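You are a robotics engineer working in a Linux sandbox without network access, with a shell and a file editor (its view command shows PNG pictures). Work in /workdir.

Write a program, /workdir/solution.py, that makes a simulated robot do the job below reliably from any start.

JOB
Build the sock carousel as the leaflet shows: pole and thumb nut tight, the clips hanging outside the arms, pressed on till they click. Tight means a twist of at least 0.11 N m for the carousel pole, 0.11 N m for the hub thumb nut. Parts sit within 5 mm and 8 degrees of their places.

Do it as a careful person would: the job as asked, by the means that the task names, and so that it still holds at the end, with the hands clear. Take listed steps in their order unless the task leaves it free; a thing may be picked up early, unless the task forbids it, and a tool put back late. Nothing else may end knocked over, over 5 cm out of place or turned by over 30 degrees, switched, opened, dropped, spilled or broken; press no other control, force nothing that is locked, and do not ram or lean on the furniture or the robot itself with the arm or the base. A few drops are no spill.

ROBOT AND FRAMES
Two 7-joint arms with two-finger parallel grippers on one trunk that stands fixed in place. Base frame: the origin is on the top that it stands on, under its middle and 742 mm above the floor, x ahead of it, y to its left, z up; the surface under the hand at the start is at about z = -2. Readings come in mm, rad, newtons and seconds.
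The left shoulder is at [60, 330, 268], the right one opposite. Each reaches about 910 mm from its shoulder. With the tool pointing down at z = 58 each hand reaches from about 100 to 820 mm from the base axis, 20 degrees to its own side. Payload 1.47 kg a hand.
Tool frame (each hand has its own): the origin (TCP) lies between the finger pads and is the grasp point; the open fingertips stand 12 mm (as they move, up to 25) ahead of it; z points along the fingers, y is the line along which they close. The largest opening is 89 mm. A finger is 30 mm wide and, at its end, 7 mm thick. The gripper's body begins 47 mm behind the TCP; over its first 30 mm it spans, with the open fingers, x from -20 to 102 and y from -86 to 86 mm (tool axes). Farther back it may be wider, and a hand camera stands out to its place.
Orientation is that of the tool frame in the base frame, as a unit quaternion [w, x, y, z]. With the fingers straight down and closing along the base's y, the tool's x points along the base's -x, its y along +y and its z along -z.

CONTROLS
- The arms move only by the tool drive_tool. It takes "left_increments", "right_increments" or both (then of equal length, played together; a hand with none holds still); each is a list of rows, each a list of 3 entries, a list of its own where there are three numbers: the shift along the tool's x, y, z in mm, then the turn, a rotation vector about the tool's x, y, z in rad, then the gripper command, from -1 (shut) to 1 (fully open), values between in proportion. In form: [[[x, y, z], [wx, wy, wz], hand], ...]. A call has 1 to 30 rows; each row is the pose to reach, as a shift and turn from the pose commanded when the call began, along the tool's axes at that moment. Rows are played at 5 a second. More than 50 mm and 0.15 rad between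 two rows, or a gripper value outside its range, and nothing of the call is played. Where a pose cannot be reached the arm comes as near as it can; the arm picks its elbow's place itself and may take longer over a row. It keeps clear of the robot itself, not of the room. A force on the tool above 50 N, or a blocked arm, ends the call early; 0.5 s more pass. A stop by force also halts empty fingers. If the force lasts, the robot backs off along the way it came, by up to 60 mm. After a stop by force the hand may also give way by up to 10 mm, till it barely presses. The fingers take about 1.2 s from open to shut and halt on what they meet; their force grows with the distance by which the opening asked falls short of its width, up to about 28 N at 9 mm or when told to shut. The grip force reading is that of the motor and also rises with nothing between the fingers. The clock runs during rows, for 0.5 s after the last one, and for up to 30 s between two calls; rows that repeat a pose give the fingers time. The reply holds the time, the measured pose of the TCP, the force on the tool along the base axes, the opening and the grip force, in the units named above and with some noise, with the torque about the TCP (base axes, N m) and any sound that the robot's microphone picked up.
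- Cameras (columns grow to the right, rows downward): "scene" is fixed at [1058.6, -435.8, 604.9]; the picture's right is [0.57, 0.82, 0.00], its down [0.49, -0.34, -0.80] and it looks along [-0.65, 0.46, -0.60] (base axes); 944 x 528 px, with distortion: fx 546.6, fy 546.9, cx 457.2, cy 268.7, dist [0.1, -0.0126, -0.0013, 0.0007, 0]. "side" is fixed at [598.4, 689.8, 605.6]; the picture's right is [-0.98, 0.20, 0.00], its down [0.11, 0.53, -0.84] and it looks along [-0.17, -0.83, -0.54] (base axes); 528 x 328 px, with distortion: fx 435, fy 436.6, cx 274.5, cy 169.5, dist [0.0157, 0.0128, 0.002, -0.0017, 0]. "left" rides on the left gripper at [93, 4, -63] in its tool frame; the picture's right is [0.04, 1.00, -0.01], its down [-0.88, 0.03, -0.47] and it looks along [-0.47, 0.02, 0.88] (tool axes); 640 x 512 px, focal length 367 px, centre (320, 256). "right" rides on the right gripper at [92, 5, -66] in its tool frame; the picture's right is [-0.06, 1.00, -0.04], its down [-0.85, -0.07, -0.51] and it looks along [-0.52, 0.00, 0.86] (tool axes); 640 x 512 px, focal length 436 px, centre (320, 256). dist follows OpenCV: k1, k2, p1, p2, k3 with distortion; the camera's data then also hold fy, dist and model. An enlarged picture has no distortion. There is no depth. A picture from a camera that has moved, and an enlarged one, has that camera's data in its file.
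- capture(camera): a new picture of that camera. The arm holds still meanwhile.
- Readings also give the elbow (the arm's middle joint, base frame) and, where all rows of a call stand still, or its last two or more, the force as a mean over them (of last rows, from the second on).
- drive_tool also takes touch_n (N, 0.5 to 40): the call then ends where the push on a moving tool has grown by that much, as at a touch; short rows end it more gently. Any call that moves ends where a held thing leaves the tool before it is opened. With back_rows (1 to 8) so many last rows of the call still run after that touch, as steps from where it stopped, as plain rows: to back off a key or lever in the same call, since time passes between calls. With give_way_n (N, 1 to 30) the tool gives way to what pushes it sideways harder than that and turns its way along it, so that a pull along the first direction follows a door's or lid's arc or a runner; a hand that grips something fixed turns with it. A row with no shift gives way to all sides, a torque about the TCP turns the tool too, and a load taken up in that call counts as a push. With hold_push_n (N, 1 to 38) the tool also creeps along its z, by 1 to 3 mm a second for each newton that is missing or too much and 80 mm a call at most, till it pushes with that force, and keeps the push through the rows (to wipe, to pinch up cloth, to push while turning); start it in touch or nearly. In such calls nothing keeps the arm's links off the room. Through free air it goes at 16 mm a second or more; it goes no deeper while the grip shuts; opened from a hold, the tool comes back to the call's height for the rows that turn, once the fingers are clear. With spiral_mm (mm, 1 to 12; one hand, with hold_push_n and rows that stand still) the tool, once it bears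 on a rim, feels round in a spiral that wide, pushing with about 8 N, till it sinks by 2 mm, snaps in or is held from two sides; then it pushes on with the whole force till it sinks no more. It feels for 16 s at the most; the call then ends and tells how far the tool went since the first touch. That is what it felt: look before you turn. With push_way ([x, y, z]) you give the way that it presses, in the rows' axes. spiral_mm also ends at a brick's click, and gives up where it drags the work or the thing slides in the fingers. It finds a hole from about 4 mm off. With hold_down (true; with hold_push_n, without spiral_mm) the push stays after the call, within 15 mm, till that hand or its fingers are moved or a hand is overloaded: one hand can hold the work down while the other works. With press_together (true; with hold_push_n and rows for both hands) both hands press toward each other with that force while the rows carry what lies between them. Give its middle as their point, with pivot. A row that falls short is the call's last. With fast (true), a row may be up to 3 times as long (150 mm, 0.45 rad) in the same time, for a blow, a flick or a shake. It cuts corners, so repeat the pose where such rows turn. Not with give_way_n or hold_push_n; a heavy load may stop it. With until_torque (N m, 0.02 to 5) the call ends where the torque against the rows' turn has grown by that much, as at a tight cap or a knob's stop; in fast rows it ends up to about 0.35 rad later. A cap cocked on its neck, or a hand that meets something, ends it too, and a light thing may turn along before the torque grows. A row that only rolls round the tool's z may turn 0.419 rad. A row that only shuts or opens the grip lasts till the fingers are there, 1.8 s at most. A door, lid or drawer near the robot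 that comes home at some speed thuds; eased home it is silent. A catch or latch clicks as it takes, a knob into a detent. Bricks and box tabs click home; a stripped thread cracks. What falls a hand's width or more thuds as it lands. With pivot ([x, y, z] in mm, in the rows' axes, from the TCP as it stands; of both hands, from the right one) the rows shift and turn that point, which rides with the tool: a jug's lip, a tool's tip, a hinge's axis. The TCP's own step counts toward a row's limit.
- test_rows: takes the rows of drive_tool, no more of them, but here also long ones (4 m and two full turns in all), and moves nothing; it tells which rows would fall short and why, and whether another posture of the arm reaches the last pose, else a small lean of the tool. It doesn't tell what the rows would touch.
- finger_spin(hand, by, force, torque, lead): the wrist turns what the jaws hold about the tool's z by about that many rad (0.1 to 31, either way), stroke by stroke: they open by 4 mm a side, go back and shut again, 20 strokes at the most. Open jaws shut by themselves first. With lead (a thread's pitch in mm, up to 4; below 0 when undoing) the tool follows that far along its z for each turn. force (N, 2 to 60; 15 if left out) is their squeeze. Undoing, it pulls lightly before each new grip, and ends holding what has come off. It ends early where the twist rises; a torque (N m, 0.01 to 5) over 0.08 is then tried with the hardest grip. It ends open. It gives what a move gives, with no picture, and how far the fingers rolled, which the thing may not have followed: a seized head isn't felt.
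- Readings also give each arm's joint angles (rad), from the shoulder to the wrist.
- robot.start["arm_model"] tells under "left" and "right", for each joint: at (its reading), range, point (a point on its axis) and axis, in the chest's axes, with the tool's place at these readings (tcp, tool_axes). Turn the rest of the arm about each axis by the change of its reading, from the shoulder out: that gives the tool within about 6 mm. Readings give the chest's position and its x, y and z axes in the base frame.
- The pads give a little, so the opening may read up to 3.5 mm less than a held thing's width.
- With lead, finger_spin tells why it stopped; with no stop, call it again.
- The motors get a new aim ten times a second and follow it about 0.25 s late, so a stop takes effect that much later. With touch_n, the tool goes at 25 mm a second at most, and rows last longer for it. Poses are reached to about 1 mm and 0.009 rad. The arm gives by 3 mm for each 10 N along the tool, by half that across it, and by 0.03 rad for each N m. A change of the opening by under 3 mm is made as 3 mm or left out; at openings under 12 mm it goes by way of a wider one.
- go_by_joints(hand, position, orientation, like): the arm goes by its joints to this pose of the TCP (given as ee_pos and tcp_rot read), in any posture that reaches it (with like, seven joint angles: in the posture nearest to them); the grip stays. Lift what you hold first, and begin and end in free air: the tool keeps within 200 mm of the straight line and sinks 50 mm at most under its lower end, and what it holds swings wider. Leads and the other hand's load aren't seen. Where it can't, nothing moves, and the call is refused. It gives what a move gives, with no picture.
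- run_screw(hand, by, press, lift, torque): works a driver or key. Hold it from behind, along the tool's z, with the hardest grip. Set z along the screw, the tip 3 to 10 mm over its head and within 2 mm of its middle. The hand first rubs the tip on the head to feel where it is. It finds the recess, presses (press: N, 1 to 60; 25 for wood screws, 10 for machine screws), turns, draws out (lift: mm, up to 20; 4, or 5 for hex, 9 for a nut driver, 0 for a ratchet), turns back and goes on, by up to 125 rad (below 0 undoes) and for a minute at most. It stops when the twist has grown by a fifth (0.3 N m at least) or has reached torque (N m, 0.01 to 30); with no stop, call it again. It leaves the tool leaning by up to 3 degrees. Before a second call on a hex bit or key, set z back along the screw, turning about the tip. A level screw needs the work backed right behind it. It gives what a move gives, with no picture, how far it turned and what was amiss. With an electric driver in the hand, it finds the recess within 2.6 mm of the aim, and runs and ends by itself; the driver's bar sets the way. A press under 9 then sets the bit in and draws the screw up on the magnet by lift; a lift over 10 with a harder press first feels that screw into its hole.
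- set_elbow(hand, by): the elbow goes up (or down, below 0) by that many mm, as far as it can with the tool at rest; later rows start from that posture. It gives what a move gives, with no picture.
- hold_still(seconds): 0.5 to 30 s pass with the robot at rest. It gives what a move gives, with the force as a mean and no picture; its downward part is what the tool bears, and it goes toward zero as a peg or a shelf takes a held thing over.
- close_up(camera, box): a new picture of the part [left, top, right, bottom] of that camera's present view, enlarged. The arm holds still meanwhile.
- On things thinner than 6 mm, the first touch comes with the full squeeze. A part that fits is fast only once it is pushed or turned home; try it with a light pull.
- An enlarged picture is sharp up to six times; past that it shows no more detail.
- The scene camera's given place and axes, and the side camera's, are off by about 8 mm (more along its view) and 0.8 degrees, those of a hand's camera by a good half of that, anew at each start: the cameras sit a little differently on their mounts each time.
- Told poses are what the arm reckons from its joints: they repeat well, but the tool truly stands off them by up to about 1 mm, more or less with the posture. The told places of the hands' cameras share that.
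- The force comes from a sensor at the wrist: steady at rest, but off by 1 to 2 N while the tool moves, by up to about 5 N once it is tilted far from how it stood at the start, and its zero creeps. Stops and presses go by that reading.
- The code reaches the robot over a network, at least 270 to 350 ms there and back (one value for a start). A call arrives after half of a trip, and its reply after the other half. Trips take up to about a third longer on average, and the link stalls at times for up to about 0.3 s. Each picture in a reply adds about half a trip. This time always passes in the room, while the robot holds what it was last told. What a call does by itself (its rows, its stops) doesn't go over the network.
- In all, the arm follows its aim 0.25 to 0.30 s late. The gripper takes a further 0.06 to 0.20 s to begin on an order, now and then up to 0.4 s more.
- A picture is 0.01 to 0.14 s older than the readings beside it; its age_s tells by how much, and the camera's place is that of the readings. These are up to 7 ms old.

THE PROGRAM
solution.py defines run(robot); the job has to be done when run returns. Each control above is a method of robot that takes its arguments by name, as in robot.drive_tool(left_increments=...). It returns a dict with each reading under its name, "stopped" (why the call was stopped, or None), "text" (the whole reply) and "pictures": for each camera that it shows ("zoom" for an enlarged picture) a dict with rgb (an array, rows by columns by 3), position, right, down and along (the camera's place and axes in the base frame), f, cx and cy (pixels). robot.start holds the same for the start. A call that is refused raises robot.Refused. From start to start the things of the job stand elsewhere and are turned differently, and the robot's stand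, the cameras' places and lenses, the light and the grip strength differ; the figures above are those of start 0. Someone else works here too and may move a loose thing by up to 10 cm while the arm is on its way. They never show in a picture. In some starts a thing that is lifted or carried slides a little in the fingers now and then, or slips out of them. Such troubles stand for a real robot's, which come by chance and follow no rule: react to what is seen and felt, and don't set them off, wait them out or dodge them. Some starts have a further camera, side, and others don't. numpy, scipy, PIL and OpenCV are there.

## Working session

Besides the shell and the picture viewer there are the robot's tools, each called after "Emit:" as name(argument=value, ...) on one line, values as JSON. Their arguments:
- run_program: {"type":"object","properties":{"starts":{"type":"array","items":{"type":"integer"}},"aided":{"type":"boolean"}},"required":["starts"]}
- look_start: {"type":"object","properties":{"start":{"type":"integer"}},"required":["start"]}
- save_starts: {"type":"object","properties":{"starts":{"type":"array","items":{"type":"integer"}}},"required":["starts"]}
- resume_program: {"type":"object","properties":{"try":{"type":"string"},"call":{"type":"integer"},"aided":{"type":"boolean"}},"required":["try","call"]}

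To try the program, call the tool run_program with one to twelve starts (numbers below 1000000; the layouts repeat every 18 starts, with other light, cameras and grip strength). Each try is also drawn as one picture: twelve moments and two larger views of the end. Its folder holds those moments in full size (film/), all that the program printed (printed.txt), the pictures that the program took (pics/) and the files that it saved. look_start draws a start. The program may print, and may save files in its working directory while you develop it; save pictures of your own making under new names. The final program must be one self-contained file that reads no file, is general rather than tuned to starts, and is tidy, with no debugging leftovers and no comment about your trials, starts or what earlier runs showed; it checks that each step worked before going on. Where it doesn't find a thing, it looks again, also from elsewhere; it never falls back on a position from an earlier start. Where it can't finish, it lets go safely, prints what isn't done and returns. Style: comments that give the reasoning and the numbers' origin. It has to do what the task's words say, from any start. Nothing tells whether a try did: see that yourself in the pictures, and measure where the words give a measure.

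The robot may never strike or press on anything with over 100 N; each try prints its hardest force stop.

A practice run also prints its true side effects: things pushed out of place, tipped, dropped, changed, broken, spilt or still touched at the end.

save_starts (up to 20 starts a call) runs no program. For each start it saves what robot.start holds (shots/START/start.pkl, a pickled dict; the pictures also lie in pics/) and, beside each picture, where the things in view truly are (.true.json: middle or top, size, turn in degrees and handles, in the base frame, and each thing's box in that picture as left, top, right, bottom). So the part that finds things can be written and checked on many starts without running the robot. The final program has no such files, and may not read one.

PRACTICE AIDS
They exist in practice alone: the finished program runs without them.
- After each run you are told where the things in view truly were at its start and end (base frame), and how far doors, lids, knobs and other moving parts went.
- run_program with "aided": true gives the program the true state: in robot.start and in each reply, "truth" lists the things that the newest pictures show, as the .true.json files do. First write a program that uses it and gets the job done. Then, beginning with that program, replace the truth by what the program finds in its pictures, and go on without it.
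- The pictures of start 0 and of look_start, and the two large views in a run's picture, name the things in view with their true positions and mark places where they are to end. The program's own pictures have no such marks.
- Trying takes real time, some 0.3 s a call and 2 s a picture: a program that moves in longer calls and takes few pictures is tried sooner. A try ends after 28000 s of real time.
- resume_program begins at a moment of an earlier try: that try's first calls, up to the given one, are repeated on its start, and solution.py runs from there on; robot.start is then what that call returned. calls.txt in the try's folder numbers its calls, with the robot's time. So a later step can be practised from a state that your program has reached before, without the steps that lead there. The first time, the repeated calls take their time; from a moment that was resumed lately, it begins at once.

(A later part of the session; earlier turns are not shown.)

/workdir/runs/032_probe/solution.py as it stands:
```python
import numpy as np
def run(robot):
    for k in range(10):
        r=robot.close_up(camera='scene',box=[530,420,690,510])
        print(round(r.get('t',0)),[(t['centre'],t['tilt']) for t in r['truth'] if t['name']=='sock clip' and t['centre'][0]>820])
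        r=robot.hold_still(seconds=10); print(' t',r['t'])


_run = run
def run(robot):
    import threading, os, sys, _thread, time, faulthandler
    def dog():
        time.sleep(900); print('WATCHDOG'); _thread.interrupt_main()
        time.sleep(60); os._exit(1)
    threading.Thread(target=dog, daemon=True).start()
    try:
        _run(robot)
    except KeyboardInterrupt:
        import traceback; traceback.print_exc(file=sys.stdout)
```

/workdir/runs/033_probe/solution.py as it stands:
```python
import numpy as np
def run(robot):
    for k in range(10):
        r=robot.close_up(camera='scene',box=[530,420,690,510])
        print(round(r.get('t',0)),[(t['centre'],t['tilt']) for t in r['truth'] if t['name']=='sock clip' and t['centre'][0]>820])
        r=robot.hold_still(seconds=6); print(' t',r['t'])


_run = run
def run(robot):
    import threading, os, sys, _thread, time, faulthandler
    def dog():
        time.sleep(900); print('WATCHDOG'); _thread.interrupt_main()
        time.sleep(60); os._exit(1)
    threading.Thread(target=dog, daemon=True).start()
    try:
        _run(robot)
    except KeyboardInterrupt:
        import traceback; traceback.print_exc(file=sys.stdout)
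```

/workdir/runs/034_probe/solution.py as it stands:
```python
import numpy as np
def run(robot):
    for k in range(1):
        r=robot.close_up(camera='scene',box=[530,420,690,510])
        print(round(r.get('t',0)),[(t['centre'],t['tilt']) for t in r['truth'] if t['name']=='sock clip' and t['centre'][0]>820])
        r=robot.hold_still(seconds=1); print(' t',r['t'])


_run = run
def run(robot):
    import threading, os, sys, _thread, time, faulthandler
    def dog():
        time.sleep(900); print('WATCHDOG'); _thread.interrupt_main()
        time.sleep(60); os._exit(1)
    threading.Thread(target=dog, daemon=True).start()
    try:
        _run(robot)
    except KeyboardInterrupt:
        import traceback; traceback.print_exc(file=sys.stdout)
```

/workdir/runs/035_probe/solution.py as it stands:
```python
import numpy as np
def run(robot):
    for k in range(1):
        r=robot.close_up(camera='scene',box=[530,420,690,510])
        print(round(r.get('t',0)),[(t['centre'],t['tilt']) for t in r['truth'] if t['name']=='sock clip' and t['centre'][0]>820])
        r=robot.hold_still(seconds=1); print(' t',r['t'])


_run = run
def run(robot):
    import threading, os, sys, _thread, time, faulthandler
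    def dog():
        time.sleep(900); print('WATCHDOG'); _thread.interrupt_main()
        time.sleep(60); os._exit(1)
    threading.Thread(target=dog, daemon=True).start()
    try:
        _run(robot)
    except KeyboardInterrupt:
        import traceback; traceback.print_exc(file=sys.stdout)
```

Emit:
run_program(starts=[155,156,157,159,162,164,165,167,168,169,170,172], aided=false)

```text
start 155: the program ran to its end; ended at 2159 s after 1184 calls; force stops 0; side effects: none; picture: runs/040_start155/film.png
truly, at the start (base frame, mm): arm hub middle [354.0, -402.0, 16.0], turned -1.0 degrees; hub cover middle [385.0, -260.0, 12.0], turned -111.0 degrees; carousel arm middle [165.0, -357.0, 16.0], turned -108.0 degrees; carousel arm middle [251.0, -421.0, 26.0], turned 175.0 degrees; carousel arm middle [242.0, -177.0, 5.0], turned -9.0 degrees; carousel arm middle [257.0, -315.0, 26.0], turned 174.0 degrees; carousel arm middle [262.0, -259.0, 26.0], turned 172.0 degrees; carousel arm middle [272.0, -221.0, 26.0], turned -179.0 degrees; carousel pole middle [730.0, -271.0, 23.0], turned 86.0 degrees; hub thumb nut middle [781.0, -224.0, 6.0], turned -53.0 degrees; sock clip middle [613.0, -430.0, 35.0], turned -110.0 degrees; sock clip middle [662.0, -420.0, 36.0], turned -94.0 degrees; sock clip middle [699.0, -422.0, 36.0], turned -94.0 degrees; sock clip middle [736.0, -425.0, 36.0], turned -92.0 degrees; sock clip middle [762.0, -440.0, 35.0], turned -104.0 degrees; sock clip middle [810.0, -430.0, 36.0], turned -94.0 degrees
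truly, at the end (base frame, mm): arm hub middle [503.0, -362.0, 207.0], turned 139.0 degrees; hub cover middle [503.0, -362.0, 233.0], turned 76.0 degrees; carousel arm middle [444.0, -382.0, 219.0], turned -161.0 degrees; carousel arm middle [491.0, -423.0, 219.0], turned -101.0 degrees; carousel arm middle [550.0, -402.0, 218.0], turned -41.0 degrees; carousel arm middle [514.0, -301.0, 219.0], turned 79.0 degrees; carousel arm middle [561.0, -341.0, 219.0], turned 19.0 degrees; carousel arm middle [455.0, -322.0, 219.0], turned 141.0 degrees; carousel pole middle [502.0, -362.0, 141.0], turned 81.0 degrees; hub thumb nut middle [503.0, -362.0, 246.0], turned 116.0 degrees; sock clip middle [481.0, -471.0, 212.0], turned -103.0 degrees; sock clip middle [523.0, -253.0, 212.0], turned 80.0 degrees; sock clip middle [587.0, -435.0, 212.0], turned -42.0 degrees; sock clip middle [417.0, -291.0, 212.0], turned 141.0 degrees; sock clip middle [398.0, -398.0, 212.0], turned -161.0 degrees; sock clip middle [608.0, -325.0, 212.0], turned 20.0 degrees
The carousel is built.

start 156: the program ran to its end; ended at 2687 s after 1392 calls; force stops 0; side effects: none; picture: runs/040_start156/film.png
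truly, at the start (base frame, mm): arm hub middle [370.0, -359.0, 15.0], turned -44.0 degrees; hub cover middle [374.0, -275.0, 11.0], turned 84.0 degrees; carousel arm middle [260.0, -367.0, 24.0], turned -178.0 degrees; carousel arm middle [348.0, -432.0, 11.0], turned 165.0 degrees; carousel arm middle [176.0, -361.0, 11.0], turned 107.0 degrees; carousel arm middle [267.0, -301.0, 24.0], turned 162.0 degrees; carousel arm middle [274.0, -264.0, 24.0], turned 169.0 degrees; carousel arm middle [272.0, -212.0, 24.0], turned 176.0 degrees; carousel pole middle [726.0, -258.0, 21.0], turned 86.0 degrees; hub thumb nut middle [550.0, -235.0, 12.0], turned 128.0 degrees; sock clip middle [616.0, -416.0, 32.0], turned -79.0 degrees; sock clip middle [659.0, -402.0, 34.0], turned -94.0 degrees; sock clip middle [689.0, -416.0, 33.0], turned -99.0 degrees; sock clip middle [731.0, -408.0, 34.0], turned -94.0 degrees; sock clip middle [775.0, -421.0, 33.0], turned -79.0 degrees; sock clip middle [803.0, -413.0, 34.0], turned -94.0 degrees
truly, at the end (base frame, mm): arm hub middle [504.0, -344.0, 201.0], turned 119.0 degrees; hub cover middle [504.0, -344.0, 225.0], turned -165.0 degrees; carousel arm middle [475.0, -291.0, 211.0], turned 118.0 degrees; carousel arm middle [444.0, -342.0, 211.0], turned 178.0 degrees; carousel arm middle [565.0, -346.0, 211.0], turned -2.0 degrees; carousel arm middle [533.0, -397.0, 211.0], turned -61.0 degrees; carousel arm middle [536.0, -292.0, 211.0], turned 58.0 degrees; carousel arm middle [473.0, -395.0, 211.0], turned -122.0 degrees; carousel pole middle [504.0, -344.0, 136.0], turned -95.0 degrees; hub thumb nut middle [504.0, -344.0, 238.0], turned -34.0 degrees; sock clip middle [561.0, -252.0, 205.0], turned 59.0 degrees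; sock clip middle [396.0, -340.0, 205.0], turned 177.0 degrees; sock clip middle [447.0, -436.0, 205.0], turned -124.0 degrees; sock clip middle [612.0, -347.0, 205.0], turned -2.0 degrees; sock clip middle [452.0, -249.0, 205.0], turned 121.0 degrees; sock clip middle [556.0, -439.0, 205.0], turned -62.0 degrees
the fingers did not get the arm.
there is no free way for the arm.
the arm is not where it was.
The carousel is built.

start 157: the program ran to its end; ended at 2205 s after 1173 calls; force stops 0; side effects: none; picture: runs/040_start157/film.png
truly, at the start (base frame, mm): arm hub middle [372.0, -313.0, 15.0], turned -60.0 degrees; hub cover middle [374.0, -157.0, 11.0], turned 83.0 degrees; carousel arm middle [193.0, -238.0, 17.0], turned 177.0 degrees; carousel arm middle [177.0, -313.0, 9.0], turned -62.0 degrees; carousel arm middle [178.0, -140.0, 11.0], turned 104.0 degrees; carousel arm middle [278.0, -215.0, 24.0], turned 169.0 degrees; carousel arm middle [277.0, -179.0, 24.0], turned 171.0 degrees; carousel arm middle [272.0, -142.0, 24.0], turned 173.0 degrees; carousel pole middle [731.0, -146.0, 21.0], turned 90.0 degrees; hub thumb nut middle [905.0, -359.0, 2.0], turned -109.0 degrees; sock clip middle [646.0, -309.0, 34.0], turned -101.0 degrees; sock clip middle [682.0, -307.0, 34.0], turned -97.0 degrees; sock clip middle [722.0, -304.0, 34.0], turned -88.0 degrees; sock clip middle [752.0, -305.0, 34.0], turned -72.0 degrees; sock clip middle [783.0, -314.0, 32.0], turned -90.0 degrees; sock clip middle [835.0, -299.0, 35.0], turned -101.0 degrees
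truly, at the end (base frame, mm): arm hub middle [513.0, -249.0, 204.0], turned -128.0 degrees; hub cover middle [512.0, -250.0, 229.0], turned -141.0 degrees; carousel arm middle [551.0, -201.0, 215.0], turned 52.0 degrees; carousel arm middle [452.0, -241.0, 215.0], turned 172.0 degrees; carousel arm middle [474.0, -297.0, 215.0], turned -129.0 degrees; carousel arm middle [536.0, -307.0, 215.0], turned -68.0 degrees; carousel arm middle [573.0, -258.0, 215.0], turned -8.0 degrees; carousel arm middle [490.0, -193.0, 215.0], turned 112.0 degrees; carousel pole middle [512.0, -250.0, 138.0], turned 163.0 degrees; hub thumb nut middle [512.0, -250.0, 242.0], turned 116.0 degrees; sock clip middle [581.0, -163.0, 208.0], turned 52.0 degrees; sock clip middle [554.0, -352.0, 208.0], turned -69.0 degrees; sock clip middle [471.0, -147.0, 208.0], turned 113.0 degrees; sock clip middle [444.0, -335.0, 208.0], turned -129.0 degrees; sock clip middle [404.0, -235.0, 208.0], turned 172.0 degrees; sock clip middle [622.0, -265.0, 208.0], turned -8.0 degrees
the fingers did not get the clip.
The carousel is built.

start 159: the program ran to its end; ended at 2077 s after 1104 calls; force stops 0; side effects: none; picture: runs/040_start159/film.png
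truly, at the start (base frame, mm): arm hub middle [389.0, -232.0, 14.0], turned 123.0 degrees; hub cover middle [391.0, -95.0, 10.0], turned -10.0 degrees; carousel arm middle [263.0, -231.0, 23.0], turned -161.0 degrees; carousel arm middle [292.0, -67.0, 10.0], turned 14.0 degrees; carousel arm middle [172.0, -73.0, 3.0], turned -171.0 degrees; carousel arm middle [276.0, -195.0, 24.0], turned -165.0 degrees; carousel arm middle [267.0, -141.0, 24.0], turned -173.0 degrees; carousel arm middle [252.0, -100.0, 24.0], turned 12.0 degrees; carousel pole middle [720.0, -4.0, 21.0], turned 103.0 degrees; hub thumb nut middle [699.0, 44.0, 3.0], turned -54.0 degrees; sock clip middle [661.0, -177.0, 34.0], turned -77.0 degrees; sock clip middle [699.0, -186.0, 33.0], turned -86.0 degrees; sock clip middle [734.0, -171.0, 33.0], turned -84.0 degrees; sock clip middle [772.0, -152.0, 34.0], turned -77.0 degrees; sock clip middle [805.0, -153.0, 33.0], turned -75.0 degrees; sock clip middle [840.0, -155.0, 32.0], turned -91.0 degrees
truly, at the end (base frame, mm): arm hub middle [525.0, -160.0, 209.0], turned 92.0 degrees; hub cover middle [525.0, -160.0, 234.0], turned 178.0 degrees; carousel arm middle [470.0, -130.0, 220.0], turned 152.0 degrees; carousel arm middle [472.0, -193.0, 220.0], turned -148.0 degrees; carousel arm middle [581.0, -190.0, 220.0], turned -28.0 degrees; carousel arm middle [579.0, -127.0, 220.0], turned 31.0 degrees; carousel arm middle [527.0, -223.0, 220.0], turned -89.0 degrees; carousel arm middle [523.0, -97.0, 220.0], turned 92.0 degrees; carousel pole middle [525.0, -160.0, 141.0], turned 65.0 degrees; hub thumb nut middle [525.0, -160.0, 248.0], turned -61.0 degrees; sock clip middle [522.0, -47.0, 213.0], turned 93.0 degrees; sock clip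 middle [528.0, -273.0, 213.0], turned -90.0 degrees; sock clip middle [425.0, -107.0, 213.0], turned 153.0 degrees; sock clip middle [429.0, -220.0, 213.0], turned -148.0 degrees; sock clip middle [625.0, -214.0, 213.0], turned -30.0 degrees; sock clip middle [622.0, -101.0, 213.0], turned 32.0 degrees
The carousel is built.

start 162: the program ran to its end; ended at 2200 s after 1174 calls; force stops 1, the hardest at 50 N; side effects: none; picture: runs/040_start162/film.png
truly, at the start (base frame, mm): arm hub middle [549.0, -47.0, 18.0], turned -86.0 degrees; hub cover middle [489.0, -119.0, 14.0], turned -138.0 degrees; carousel arm middle [711.0, -226.0, 12.0], turned -165.0 degrees; carousel arm middle [545.0, -132.0, 14.0], turned 53.0 degrees; carousel arm middle [561.0, -324.0, 7.0], turned 29.0 degrees; carousel arm middle [618.0, -166.0, 27.0], turned -32.0 degrees; carousel arm middle [598.0, -188.0, 27.0], turned -30.0 degrees; carousel arm middle [510.0, -207.0, 20.0], turned 150.0 degrees; carousel pole middle [185.0, 26.0, 25.0], turned -122.0 degrees; hub thumb nut middle [380.0, -134.0, 16.0], turned 55.0 degrees; sock clip middle [362.0, 113.0, 37.0], turned 46.0 degrees; sock clip middle [327.0, 136.0, 36.0], turned 58.0 degrees; sock clip middle [284.0, 145.0, 38.0], turned 58.0 degrees; sock clip middle [266.0, 171.0, 37.0], turned 55.0 degrees; sock clip middle [221.0, 184.0, 38.0], turned 58.0 degrees; sock clip middle [190.0, 204.0, 38.0], turned 58.0 degrees
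truly, at the end (base frame, mm): arm hub middle [429.0, -1.0, 209.0], turned -14.0 degrees; hub cover middle [428.0, -1.0, 234.0], turned -49.0 degrees; carousel arm middle [489.0, -15.0, 220.0], turned -13.0 degrees; carousel arm middle [368.0, 12.0, 220.0], turned 168.0 degrees; carousel arm middle [471.0, 44.0, 220.0], turned 46.0 degrees; carousel arm middle [445.0, -61.0, 220.0], turned -75.0 degrees; carousel arm middle [412.0, 59.0, 220.0], turned 106.0 degrees; carousel arm middle [385.0, -45.0, 220.0], turned -135.0 degrees; carousel pole middle [428.0, -1.0, 142.0], turned -86.0 degrees; hub thumb nut middle [428.0, -1.0, 248.0], turned 60.0 degrees; sock clip middle [505.0, 79.0, 213.0], turned 45.0 degrees; sock clip middle [458.0, -108.0, 213.0], turned -75.0 degrees; sock clip middle [537.0, -27.0, 213.0], turned -15.0 degrees; sock clip middle [351.0, -80.0, 213.0], turned -135.0 degrees; sock clip middle [398.0, 106.0, 213.0], turned 107.0 degrees; sock clip middle [320.0, 22.0, 214.0], turned 169.0 degrees
the fingers missed the arm.
the fingers did not get the clip.
The carousel is built.

start 164: the program ran to its end; ended at 2317 s after 1308 calls; force stops 0; side effects: none; picture: runs/040_start164/film.png
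truly, at the start (base frame, mm): arm hub middle [406.0, -392.0, 19.0], turned -126.0 degrees; hub cover middle [408.0, -255.0, 15.0], turned -14.0 degrees; carousel arm middle [357.0, -412.0, 15.0], turned 87.0 degrees; carousel arm middle [418.0, -196.0, 8.0], turned 178.0 degrees; carousel arm middle [281.0, -128.0, 8.0], turned -103.0 degrees; carousel arm middle [305.0, -294.0, 15.0], turned -97.0 degrees; carousel arm middle [299.0, -260.0, 29.0], turned -175.0 degrees; carousel arm middle [297.0, -228.0, 29.0], turned -3.0 degrees; carousel pole middle [762.0, -264.0, 26.0], turned 87.0 degrees; hub thumb nut middle [717.0, -332.0, 17.0], turned 152.0 degrees; sock clip middle [645.0, -411.0, 39.0], turned -90.0 degrees; sock clip middle [697.0, -412.0, 39.0], turned -93.0 degrees; sock clip middle [732.0, -423.0, 38.0], turned -84.0 degrees; sock clip middle [770.0, -416.0, 39.0], turned -93.0 degrees; sock clip middle [807.0, -418.0, 39.0], turned -93.0 degrees; sock clip middle [844.0, -420.0, 39.0], turned -93.0 degrees
truly, at the end (base frame, mm): arm hub middle [537.0, -358.0, 209.0], turned 135.0 degrees; hub cover middle [537.0, -357.0, 234.0], turned -148.0 degrees; carousel arm middle [478.0, -374.0, 220.0], turned -165.0 degrees; carousel arm middle [581.0, -401.0, 220.0], turned -45.0 degrees; carousel arm middle [552.0, -298.0, 220.0], turned 76.0 degrees; carousel arm middle [493.0, -315.0, 220.0], turned 136.0 degrees; carousel arm middle [597.0, -342.0, 220.0], turned 15.0 degrees; carousel arm middle [523.0, -418.0, 220.0], turned -103.0 degrees; carousel pole middle [538.0, -357.0, 143.0], turned -100.0 degrees; hub thumb nut middle [538.0, -357.0, 247.0], turned 6.0 degrees; sock clip middle [564.0, -250.0, 213.0], turned 77.0 degrees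; sock clip middle [616.0, -436.0, 213.0], turned -45.0 degrees; sock clip middle [511.0, -465.0, 213.0], turned -107.0 degrees; sock clip middle [644.0, -329.0, 213.0], turned 15.0 degrees; sock clip middle [459.0, -281.0, 213.0], turned 135.0 degrees; sock clip middle [431.0, -387.0, 213.0], turned -164.0 degrees
the clip slipped out of the fingers.
The carousel is built.

start 165: the program ran to its end; ended at 2417 s after 1315 calls; force stops 0; side effects: none; picture: runs/040_start165/film.png
truly, at the start (base frame, mm): arm hub middle [394.0, -343.0, 11.0], turned 173.0 degrees; hub cover middle [412.0, -255.0, 7.0], turned 64.0 degrees; carousel arm middle [150.0, -277.0, -1.0], turned -85.0 degrees; carousel arm middle [256.0, -349.0, 19.0], turned -109.0 degrees; carousel arm middle [403.0, -403.0, 7.0], turned -179.0 degrees; carousel arm middle [269.0, -276.0, 21.0], turned 3.0 degrees; carousel arm middle [266.0, -236.0, 21.0], turned -177.0 degrees; carousel arm middle [265.0, -205.0, 21.0], turned -176.0 degrees; carousel pole middle [740.0, -179.0, 18.0], turned 93.0 degrees; hub thumb nut middle [587.0, -150.0, 9.0], turned -91.0 degrees; sock clip middle [641.0, -348.0, 31.0], turned -74.0 degrees; sock clip middle [671.0, -348.0, 31.0], turned -89.0 degrees; sock clip middle [730.0, -351.0, 30.0], turned -78.0 degrees; sock clip middle [767.0, -333.0, 32.0], turned -87.0 degrees; sock clip middle [803.0, -345.0, 31.0], turned -80.0 degrees; sock clip middle [833.0, -329.0, 32.0], turned -86.0 degrees
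truly, at the end (base frame, mm): arm hub middle [524.0, -301.0, 206.0], turned -92.0 degrees; hub cover middle [523.0, -300.0, 231.0], turned 131.0 degrees; carousel arm middle [467.0, -329.0, 217.0], turned -154.0 degrees; carousel arm middle [527.0, -237.0, 217.0], turned 87.0 degrees; carousel arm middle [577.0, -335.0, 217.0], turned -33.0 degrees; carousel arm middle [471.0, -267.0, 217.0], turned 147.0 degrees; carousel arm middle [579.0, -272.0, 217.0], turned 27.0 degrees; carousel arm middle [520.0, -364.0, 217.0], turned -94.0 degrees; carousel pole middle [523.0, -300.0, 138.0], turned -59.0 degrees; hub thumb nut middle [523.0, -300.0, 245.0], turned 66.0 degrees; sock clip middle [624.0, -249.0, 210.0], turned 26.0 degrees; sock clip middle [619.0, -362.0, 210.0], turned -33.0 degrees; sock clip middle [529.0, -187.0, 210.0], turned 89.0 degrees; sock clip middle [517.0, -413.0, 210.0], turned -95.0 degrees; sock clip middle [423.0, -351.0, 210.0], turned -154.0 degrees; sock clip middle [428.0, -240.0, 210.0], turned 148.0 degrees
the arm has been moved.
the arm is not where it was.
the fingers did not get the arm.
the fingers did not get the arm.
The carousel is built.

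start 167: the program ran to its end; ended at 2251 s after 1262 calls; force stops 0; side effects: none; picture: runs/040_start167/film.png
truly, at the start (base frame, mm): arm hub middle [402.0, -331.0, 17.0], turned 1.0 degrees; hub cover middle [393.0, -222.0, 14.0], turned -162.0 degrees; carousel arm middle [276.0, -373.0, 26.0], turned -173.0 degrees; carousel arm middle [200.0, -303.0, 14.0], turned -85.0 degrees; carousel arm middle [147.0, -259.0, 10.0], turned 73.0 degrees; carousel arm middle [279.0, -280.0, 26.0], turned -4.0 degrees; carousel arm middle [282.0, -243.0, 26.0], turned -4.0 degrees; carousel arm middle [280.0, -183.0, 20.0], turned -141.0 degrees; carousel pole middle [731.0, -244.0, 24.0], turned 86.0 degrees; hub thumb nut middle [662.0, -304.0, 15.0], turned 54.0 degrees; sock clip middle [618.0, -392.0, 36.0], turned -112.0 degrees; sock clip middle [657.0, -401.0, 35.0], turned -73.0 degrees; sock clip middle [703.0, -389.0, 36.0], turned -94.0 degrees; sock clip middle [743.0, -405.0, 35.0], turned -80.0 degrees; sock clip middle [774.0, -394.0, 36.0], turned -94.0 degrees; sock clip middle [809.0, -396.0, 36.0], turned -94.0 degrees
truly, at the end (base frame, mm): arm hub middle [515.0, -333.0, 200.0], turned 0.0 degrees; hub cover middle [515.0, -333.0, 224.0], turned -156.0 degrees; carousel arm middle [544.0, -282.0, 211.0], turned 60.0 degrees; carousel arm middle [574.0, -331.0, 211.0], turned 3.0 degrees; carousel arm middle [455.0, -333.0, 211.0], turned -180.0 degrees; carousel arm middle [486.0, -386.0, 211.0], turned -118.0 degrees; carousel arm middle [485.0, -282.0, 211.0], turned 120.0 degrees; carousel arm middle [544.0, -385.0, 211.0], turned -60.0 degrees; carousel pole middle [515.0, -333.0, 136.0], turned -87.0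 degrees; hub thumb nut middle [515.0, -333.0, 237.0], turned -51.0 degrees; sock clip middle [568.0, -241.0, 204.0], turned 60.0 degrees; sock clip middle [461.0, -241.0, 204.0], turned 120.0 degrees; sock clip middle [464.0, -427.0, 204.0], turned -123.0 degrees; sock clip middle [568.0, -425.0, 204.0], turned -61.0 degrees; sock clip middle [408.0, -334.0, 204.0], turned -180.0 degrees; sock clip middle [621.0, -328.0, 204.0], turned 3.0 degrees
The carousel is built.

start 168: the program ran to its end; ended at 2157 s after 1182 calls; force stops 0; side effects: none; picture: runs/040_start168/film.png
truly, at the start (base frame, mm): arm hub middle [366.0, -366.0, 13.0], turned -7.0 degrees; hub cover middle [397.0, -231.0, 9.0], turned -75.0 degrees; carousel arm middle [263.0, -402.0, 22.0], turned -2.0 degrees; carousel arm middle [265.0, -364.0, 22.0], turned 178.0 degrees; carousel arm middle [187.0, -423.0, 9.0], turned 93.0 degrees; carousel arm middle [268.0, -289.0, 22.0], turned -2.0 degrees; carousel arm middle [270.0, -251.0, 22.0], turned 178.0 degrees; carousel arm middle [273.0, -220.0, 22.0], turned 178.0 degrees; carousel pole middle [727.0, -242.0, 20.0], turned 88.0 degrees; hub thumb nut middle [682.0, -301.0, 11.0], turned -58.0 degrees; sock clip middle [629.0, -387.0, 33.0], turned -92.0 degrees; sock clip middle [665.0, -389.0, 33.0], turned -92.0 degrees; sock clip middle [701.0, -390.0, 33.0], turned -92.0 degrees; sock clip middle [737.0, -392.0, 33.0], turned -92.0 degrees; sock clip middle [780.0, -403.0, 32.0], turned -82.0 degrees; sock clip middle [820.0, -395.0, 33.0], turned -91.0 degrees
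truly, at the end (base frame, mm): arm hub middle [507.0, -336.0, 199.0], turned -94.0 degrees; hub cover middle [508.0, -336.0, 224.0], turned 142.0 degrees; carousel arm middle [457.0, -303.0, 210.0], turned 147.0 degrees; carousel arm middle [511.0, -276.0, 210.0], turned 86.0 degrees; carousel arm middle [561.0, -310.0, 210.0], turned 26.0 degrees; carousel arm middle [453.0, -362.0, 210.0], turned -155.0 degrees; carousel arm middle [557.0, -370.0, 210.0], turned -34.0 degrees; carousel arm middle [503.0, -396.0, 210.0], turned -94.0 degrees; carousel pole middle [507.0, -336.0, 134.0], turned -86.0 degrees; hub thumb nut middle [507.0, -336.0, 236.0], turned -84.0 degrees; sock clip middle [604.0, -289.0, 203.0], turned 26.0 degrees; sock clip middle [514.0, -228.0, 203.0], turned 87.0 degrees; sock clip middle [499.0, -444.0, 203.0], turned -97.0 degrees; sock clip middle [597.0, -397.0, 203.0], turned -36.0 degrees; sock clip middle [410.0, -382.0, 203.0], turned -155.0 degrees; sock clip middle [417.0, -277.0, 203.0], turned 147.0 degrees
the pole is not where it was.
The carousel is built.

start 169: the program ran to its end; ended at 2066 s after 1154 calls; force stops 0; side effects: none; picture: runs/040_start169/film.png
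truly, at the start (base frame, mm): arm hub middle [582.0, -428.0, 14.0], turned 37.0 degrees; hub cover middle [484.0, -413.0, 10.0], turned 139.0 degrees; carousel arm middle [628.0, -533.0, 8.0], turned -132.0 degrees; carousel arm middle [558.0, -613.0, 10.0], turned 9.0 degrees; carousel arm middle [383.0, -529.0, 3.0], turned 81.0 degrees; carousel arm middle [497.0, -527.0, 23.0], turned -102.0 degrees; carousel arm middle [459.0, -520.0, 23.0], turned -100.0 degrees; carousel arm middle [426.0, -504.0, 23.0], turned -101.0 degrees; carousel pole middle [510.0, -58.0, 20.0], turned 170.0 degrees; hub thumb nut middle [562.0, -136.0, 11.0], turned 56.0 degrees; sock clip middle [651.0, -176.0, 33.0], turned -16.0 degrees; sock clip middle [649.0, -140.0, 33.0], turned -10.0 degrees; sock clip middle [655.0, -103.0, 33.0], turned -10.0 degrees; sock clip middle [672.0, -72.0, 32.0], turned -19.0 degrees; sock clip middle [686.0, -31.0, 31.0], turned -25.0 degrees; sock clip middle [678.0, 11.0, 33.0], turned -23.0 degrees
truly, at the end (base frame, mm): arm hub middle [576.0, -292.0, 203.0], turned -84.0 degrees; hub cover middle [576.0, -292.0, 228.0], turned -41.0 degrees; carousel arm middle [583.0, -353.0, 214.0], turned -83.0 degrees; carousel arm middle [625.0, -256.0, 214.0], turned 36.0 degrees; carousel arm middle [632.0, -317.0, 214.0], turned -24.0 degrees; carousel arm middle [519.0, -268.0, 214.0], turned 157.0 degrees; carousel arm middle [526.0, -328.0, 214.0], turned -144.0 degrees; carousel arm middle [569.0, -231.0, 214.0], turned 97.0 degrees; carousel pole middle [576.0, -292.0, 137.0], turned -171.0 degrees; hub thumb nut middle [576.0, -292.0, 241.0], turned 168.0 degrees; sock clip middle [474.0, -249.0, 207.0], turned 157.0 degrees; sock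 clip middle [563.0, -182.0, 207.0], turned 98.0 degrees; sock clip middle [588.0, -401.0, 207.0], turned -85.0 degrees; sock clip middle [664.0, -227.0, 207.0], turned 37.0 degrees; sock clip middle [676.0, -336.0, 207.0], turned -24.0 degrees; sock clip middle [487.0, -357.0, 207.0], turned -145.0 degrees
The carousel is built.

start 170: the program ran to its end; ended at 2314 s after 1217 calls; force stops 0; side effects: none; picture: runs/040_start170/film.png
truly, at the start (base frame, mm): arm hub middle [358.0, -399.0, 18.0], turned 94.0 degrees; hub cover middle [378.0, -267.0, 14.0], turned -109.0 degrees; carousel arm middle [281.0, -375.0, 27.0], turned -156.0 degrees; carousel arm middle [212.0, -137.0, 4.0], turned 103.0 degrees; carousel arm middle [226.0, -318.0, 26.0], turned 158.0 degrees; carousel arm middle [259.0, -289.0, 27.0], turned 176.0 degrees; carousel arm middle [253.0, -261.0, 27.0], turned 175.0 degrees; carousel arm middle [252.0, -217.0, 27.0], turned 176.0 degrees; carousel pole middle [701.0, -259.0, 25.0], turned 86.0 degrees; hub thumb nut middle [848.0, -428.0, 5.0], turned 164.0 degrees; sock clip middle [598.0, -413.0, 36.0], turned -91.0 degrees; sock clip middle [636.0, -402.0, 37.0], turned -94.0 degrees; sock clip middle [685.0, -407.0, 37.0], turned -91.0 degrees; sock clip middle [716.0, -418.0, 36.0], turned -89.0 degrees; sock clip middle [743.0, -410.0, 37.0], turned -94.0 degrees; sock clip middle [770.0, -420.0, 36.0], turned -94.0 degrees
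truly, at the end (base frame, mm): arm hub middle [482.0, -347.0, 202.0], turned -119.0 degrees; hub cover middle [483.0, -346.0, 226.0], turned -111.0 degrees; carousel arm middle [512.0, -398.0, 212.0], turned -60.0 degrees; carousel arm middle [423.0, -347.0, 212.0], turned -179.0 degrees; carousel arm middle [542.0, -347.0, 212.0], turned 0.0 degrees; carousel arm middle [452.0, -295.0, 212.0], turned 121.0 degrees; carousel arm middle [511.0, -295.0, 212.0], turned 61.0 degrees; carousel arm middle [452.0, -398.0, 212.0], turned -121.0 degrees; carousel pole middle [483.0, -347.0, 138.0], turned -50.0 degrees; hub thumb nut middle [483.0, -347.0, 239.0], turned 136.0 degrees; sock clip middle [534.0, -253.0, 206.0], turned 62.0 degrees; sock clip middle [536.0, -439.0, 206.0], turned -61.0 degrees; sock clip middle [427.0, -438.0, 206.0], turned -123.0 degrees; sock clip middle [375.0, -348.0, 206.0], turned -179.0 degrees; sock clip middle [428.0, -255.0, 206.0], turned 122.0 degrees; sock clip middle [589.0, -347.0, 206.0], turned 1.0 degrees
the fingers did not get the clip.
The carousel is built.

start 172: the program ran to its end; ended at 2685 s after 1446 calls; force stops 0; side effects: none; picture: runs/040_start172/film.png
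truly, at the start (base frame, mm): arm hub middle [417.0, -365.0, 13.0], turned 68.0 degrees; hub cover middle [300.0, -265.0, 9.0], turned 177.0 degrees; carousel arm middle [190.0, -462.0, 16.0], turned 43.0 degrees; carousel arm middle [264.0, -507.0, 9.0], turned -41.0 degrees; carousel arm middle [342.0, -483.0, 9.0], turned -29.0 degrees; carousel arm middle [268.0, -407.0, 22.0], turned -125.0 degrees; carousel arm middle [242.0, -370.0, 22.0], turned 42.0 degrees; carousel arm middle [198.0, -351.0, 22.0], turned -124.0 degrees; carousel pole middle [479.0, 7.0, 20.0], turned 145.0 degrees; hub thumb nut middle [545.0, -27.0, 11.0], turned -124.0 degrees; sock clip middle [549.0, -155.0, 33.0], turned -35.0 degrees; sock clip middle [575.0, -134.0, 32.0], turned -27.0 degrees; sock clip middle [590.0, -95.0, 33.0], turned -35.0 degrees; sock clip middle [620.0, -65.0, 32.0], turned -19.0 degrees; sock clip middle [644.0, -30.0, 32.0], turned -37.0 degrees; sock clip middle [670.0, -6.0, 32.0], turned -26.0 degrees
truly, at the end (base frame, mm): arm hub middle [442.0, -231.0, 201.0], turned 11.0 degrees; hub cover middle [442.0, -231.0, 226.0], turned 96.0 degrees; carousel arm middle [402.0, -186.0, 212.0], turned 132.0 degrees; carousel arm middle [423.0, -289.0, 212.0], turned -109.0 degrees; carousel arm middle [383.0, -243.0, 212.0], turned -169.0 degrees; carousel arm middle [502.0, -219.0, 212.0], turned 11.0 degrees; carousel arm middle [462.0, -173.0, 212.0], turned 72.0 degrees; carousel arm middle [482.0, -277.0, 212.0], turned -49.0 degrees; carousel pole middle [442.0, -231.0, 135.0], turned 119.0 degrees; hub thumb nut middle [442.0, -231.0, 239.0], turned -23.0 degrees; sock clip middle [514.0, -313.0, 205.0], turned -49.0 degrees; sock clip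 middle [407.0, -335.0, 205.0], turned -112.0 degrees; sock clip middle [550.0, -210.0, 205.0], turned 12.0 degrees; sock clip middle [370.0, -150.0, 205.0], turned 133.0 degrees; sock clip middle [335.0, -252.0, 205.0], turned -169.0 degrees; sock clip middle [477.0, -127.0, 205.0], turned 72.0 degrees
the fingers did not get the clip.
the clip slipped out of the fingers.
the clip slipped out of the fingers.
the fingers did not get the clip.
the clip slipped out of the fingers.
The carousel is built.
```

```bash
cd /workdir && ls src && wc -l src/* && cat mk.sh && grep -n "note(" src/*_*.py | wc -l && grep -n "note(" src/*_*.py | grep -v ':\s*note(' | head
```

```text
a_geom.py
b_solids.py
c_kin.py
d_view.py
e_fit.py
e_spot.py
f_parts.py
g_scene.py
h_hand.py
i_grasp.py
j_survey.py
k_look.py
l_handle.py
m_join.py
n_build.py
   100 src/a_geom.py
   100 src/b_solids.py
   147 src/c_kin.py
    80 src/d_view.py
   199 src/e_fit.py
    67 src/e_spot.py
   167 src/f_parts.py
    63 src/g_scene.py
   334 src/h_hand.py
   131 src/i_grasp.py
   290 src/j_survey.py
   344 src/k_look.py
   247 src/l_handle.py
   304 src/m_join.py
   152 src/n_build.py
  2725 total
#!/bin/sh
# usage: mk.sh SECONDS files...   (practice build with a wall-clock watchdog)
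S=$1; shift
cat "$@" > /workdir/solution.py
cat >> /workdir/solution.py <<EOT


_run = run
def run(robot):
    import threading, os, sys, _thread, time, faulthandler
    def dog():
        time.sleep($S); print('WATCHDOG'); _thread.interrupt_main()
        time.sleep(60); os._exit(1)
    threading.Thread(target=dog, daemon=True).start()
    try:
        _run(robot)
    except KeyboardInterrupt:
        import traceback; traceback.print_exc(file=sys.stdout)
EOT
python3 -m py_compile /workdir/solution.py
37
```

```bash
cd /workdir && grep -n -i "stop\|missed\|setback" runs/040_start162/log.txt | head -40; cat runs/040_start162/printed.txt | head -30
```

```text
255:  STOP drive_tool stopped in row 1 (right hand): the force on the tool passed its limit at 50 N (the readings are from after the stop); the commanded pose is now the measured one [437. -25. 252.] [ 0.   0.1 -0.2] c396
257:Setback: the fingers missed the arm. c398
730:Setback: the fingers did not get the clip. c1003
the fingers missed the arm.
the fingers did not get the clip.
The carousel is built.
```

```bash
cd /workdir && sed -n 238,275p runs/040_start162/log.txt | cut -c1-260; sed -n 388,402p runs/040_start162/calls.txt | cut -c1-400
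```

```text
    . 6.12 [-0.5 -1.0 2.1] [0.4 0.3]
    . 3.22 [0.2 -1.2 2.5] [0.2 -0.6]
    . 2.42 [-0.5 -2.0 5.9] [0.8 -0.6]
    . 0.82 [-0.5 -1.0 7.8] [1.0 -0.8]
    . 0.42 [-0.6 -1.6 8.1] [1.0 -0.7]
    . -0.18 [0.5 -0.7 8.5] [0.7 -1.0]
    . -0.18 [0.5 -0.7 8.5] [0.0 0.0]
  try (0 0) H 6.82 of 15.6 [0.5 -0.7 8.5] at [-1.1 0.0] 
  set arm H 6.82 [0.5 -0.7 8.5] 
    left at 6.72 [0.0 0.0 0.5]
    . 18.2 [0.0 0.0 0.0] [0.0 0.0]
    . 15.2 [-0.1 0.3 0.3] [0.3 0.1]
    . 14.7 [-0.5 -0.1 3.6] [0.8 0.5]
    . 14.5 [-0.6 -1.3 7.1] [0.7 0.5]
    . 13.8 [-1.8 -1.7 10.4] [1.1 0.4]
    . 11.3 [-0.5 -1.3 10.7] [0.7 0.6]
    . 8.40 [-0.1 -0.3 10.5] [0.9 0.4]
  STOP drive_tool stopped in row 1 (right hand): the force on the tool passed its limit at 50 N (the readings are from after the stop); the commanded pose is now the measured one [437. -25. 252.] [ 0.   0.1 -0.2] c396
  pressed arm H -1.00 [0.0 0.2 0.2] 
Setback: the fingers missed the arm. c398
  turn 0.00 10.6
  refit [0.3 0.2 -0.0] [1.1 0.3 -0.1] (0.52 0.70 0.66)
  seat arm set 0.82 H -0.52 aside 0.49 angle 1.09 #32 c404
    . 12.4 [0.0 0.0 0.0] [0.0 0.0]
    . 9.09 [0.2 0.2 -0.3] [-0.2 -0.4]
    . 7.49 [0.2 -0.1 2.4] [0.0 -0.2]
    . 7.39 [-1.2 -1.0 6.7] [0.2 -0.1]
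    . 7.39 [-1.7 -1.7 11.0] [0.2 -0.1]
    . 7.29 [-3.8 -3.4 15.6] [0.3 -0.1]
    . 7.29 [-2.2 -2.2 18.8] [0.1 -0.3]
    . 7.19 [-3.8 -3.4 23.2] [0.2 -0.4]
    . 7.09 [-3.6 -3.1 27.1] [0.2 -0.5]
    . 7.09 [-1.8 -1.5 30.1] [-0.1 -0.7]
    . 6.99 [-3.3 -2.9 34.9] [0.0 -0.6]
    . 6.99 [-3.2 -2.4 37.7] [0.0 -0.8]
    . 6.99 [-1.9 -1.5 38.3] [-0.2 -1.0]
  pressed arm H -1.01 [-1.9 -1.5 38.3] 
  turn 0.00 84.8
388 752.8 s drive_tool
389 753.9 s drive_tool
390 755.0 s drive_tool
391 756.2 s drive_tool
392 757.3 s drive_tool
393 758.4 s drive_tool
394 759.5 s drive_tool
395 760.8 s drive_tool
396 762.0 s drive_tool
397 763.1 s drive_tool
398 764.8 s drive_tool
399 766.7 s go_by_joints
400 767.0 s close_up
401 770.3 s go_by_joints
402 770.6 s close_up
```

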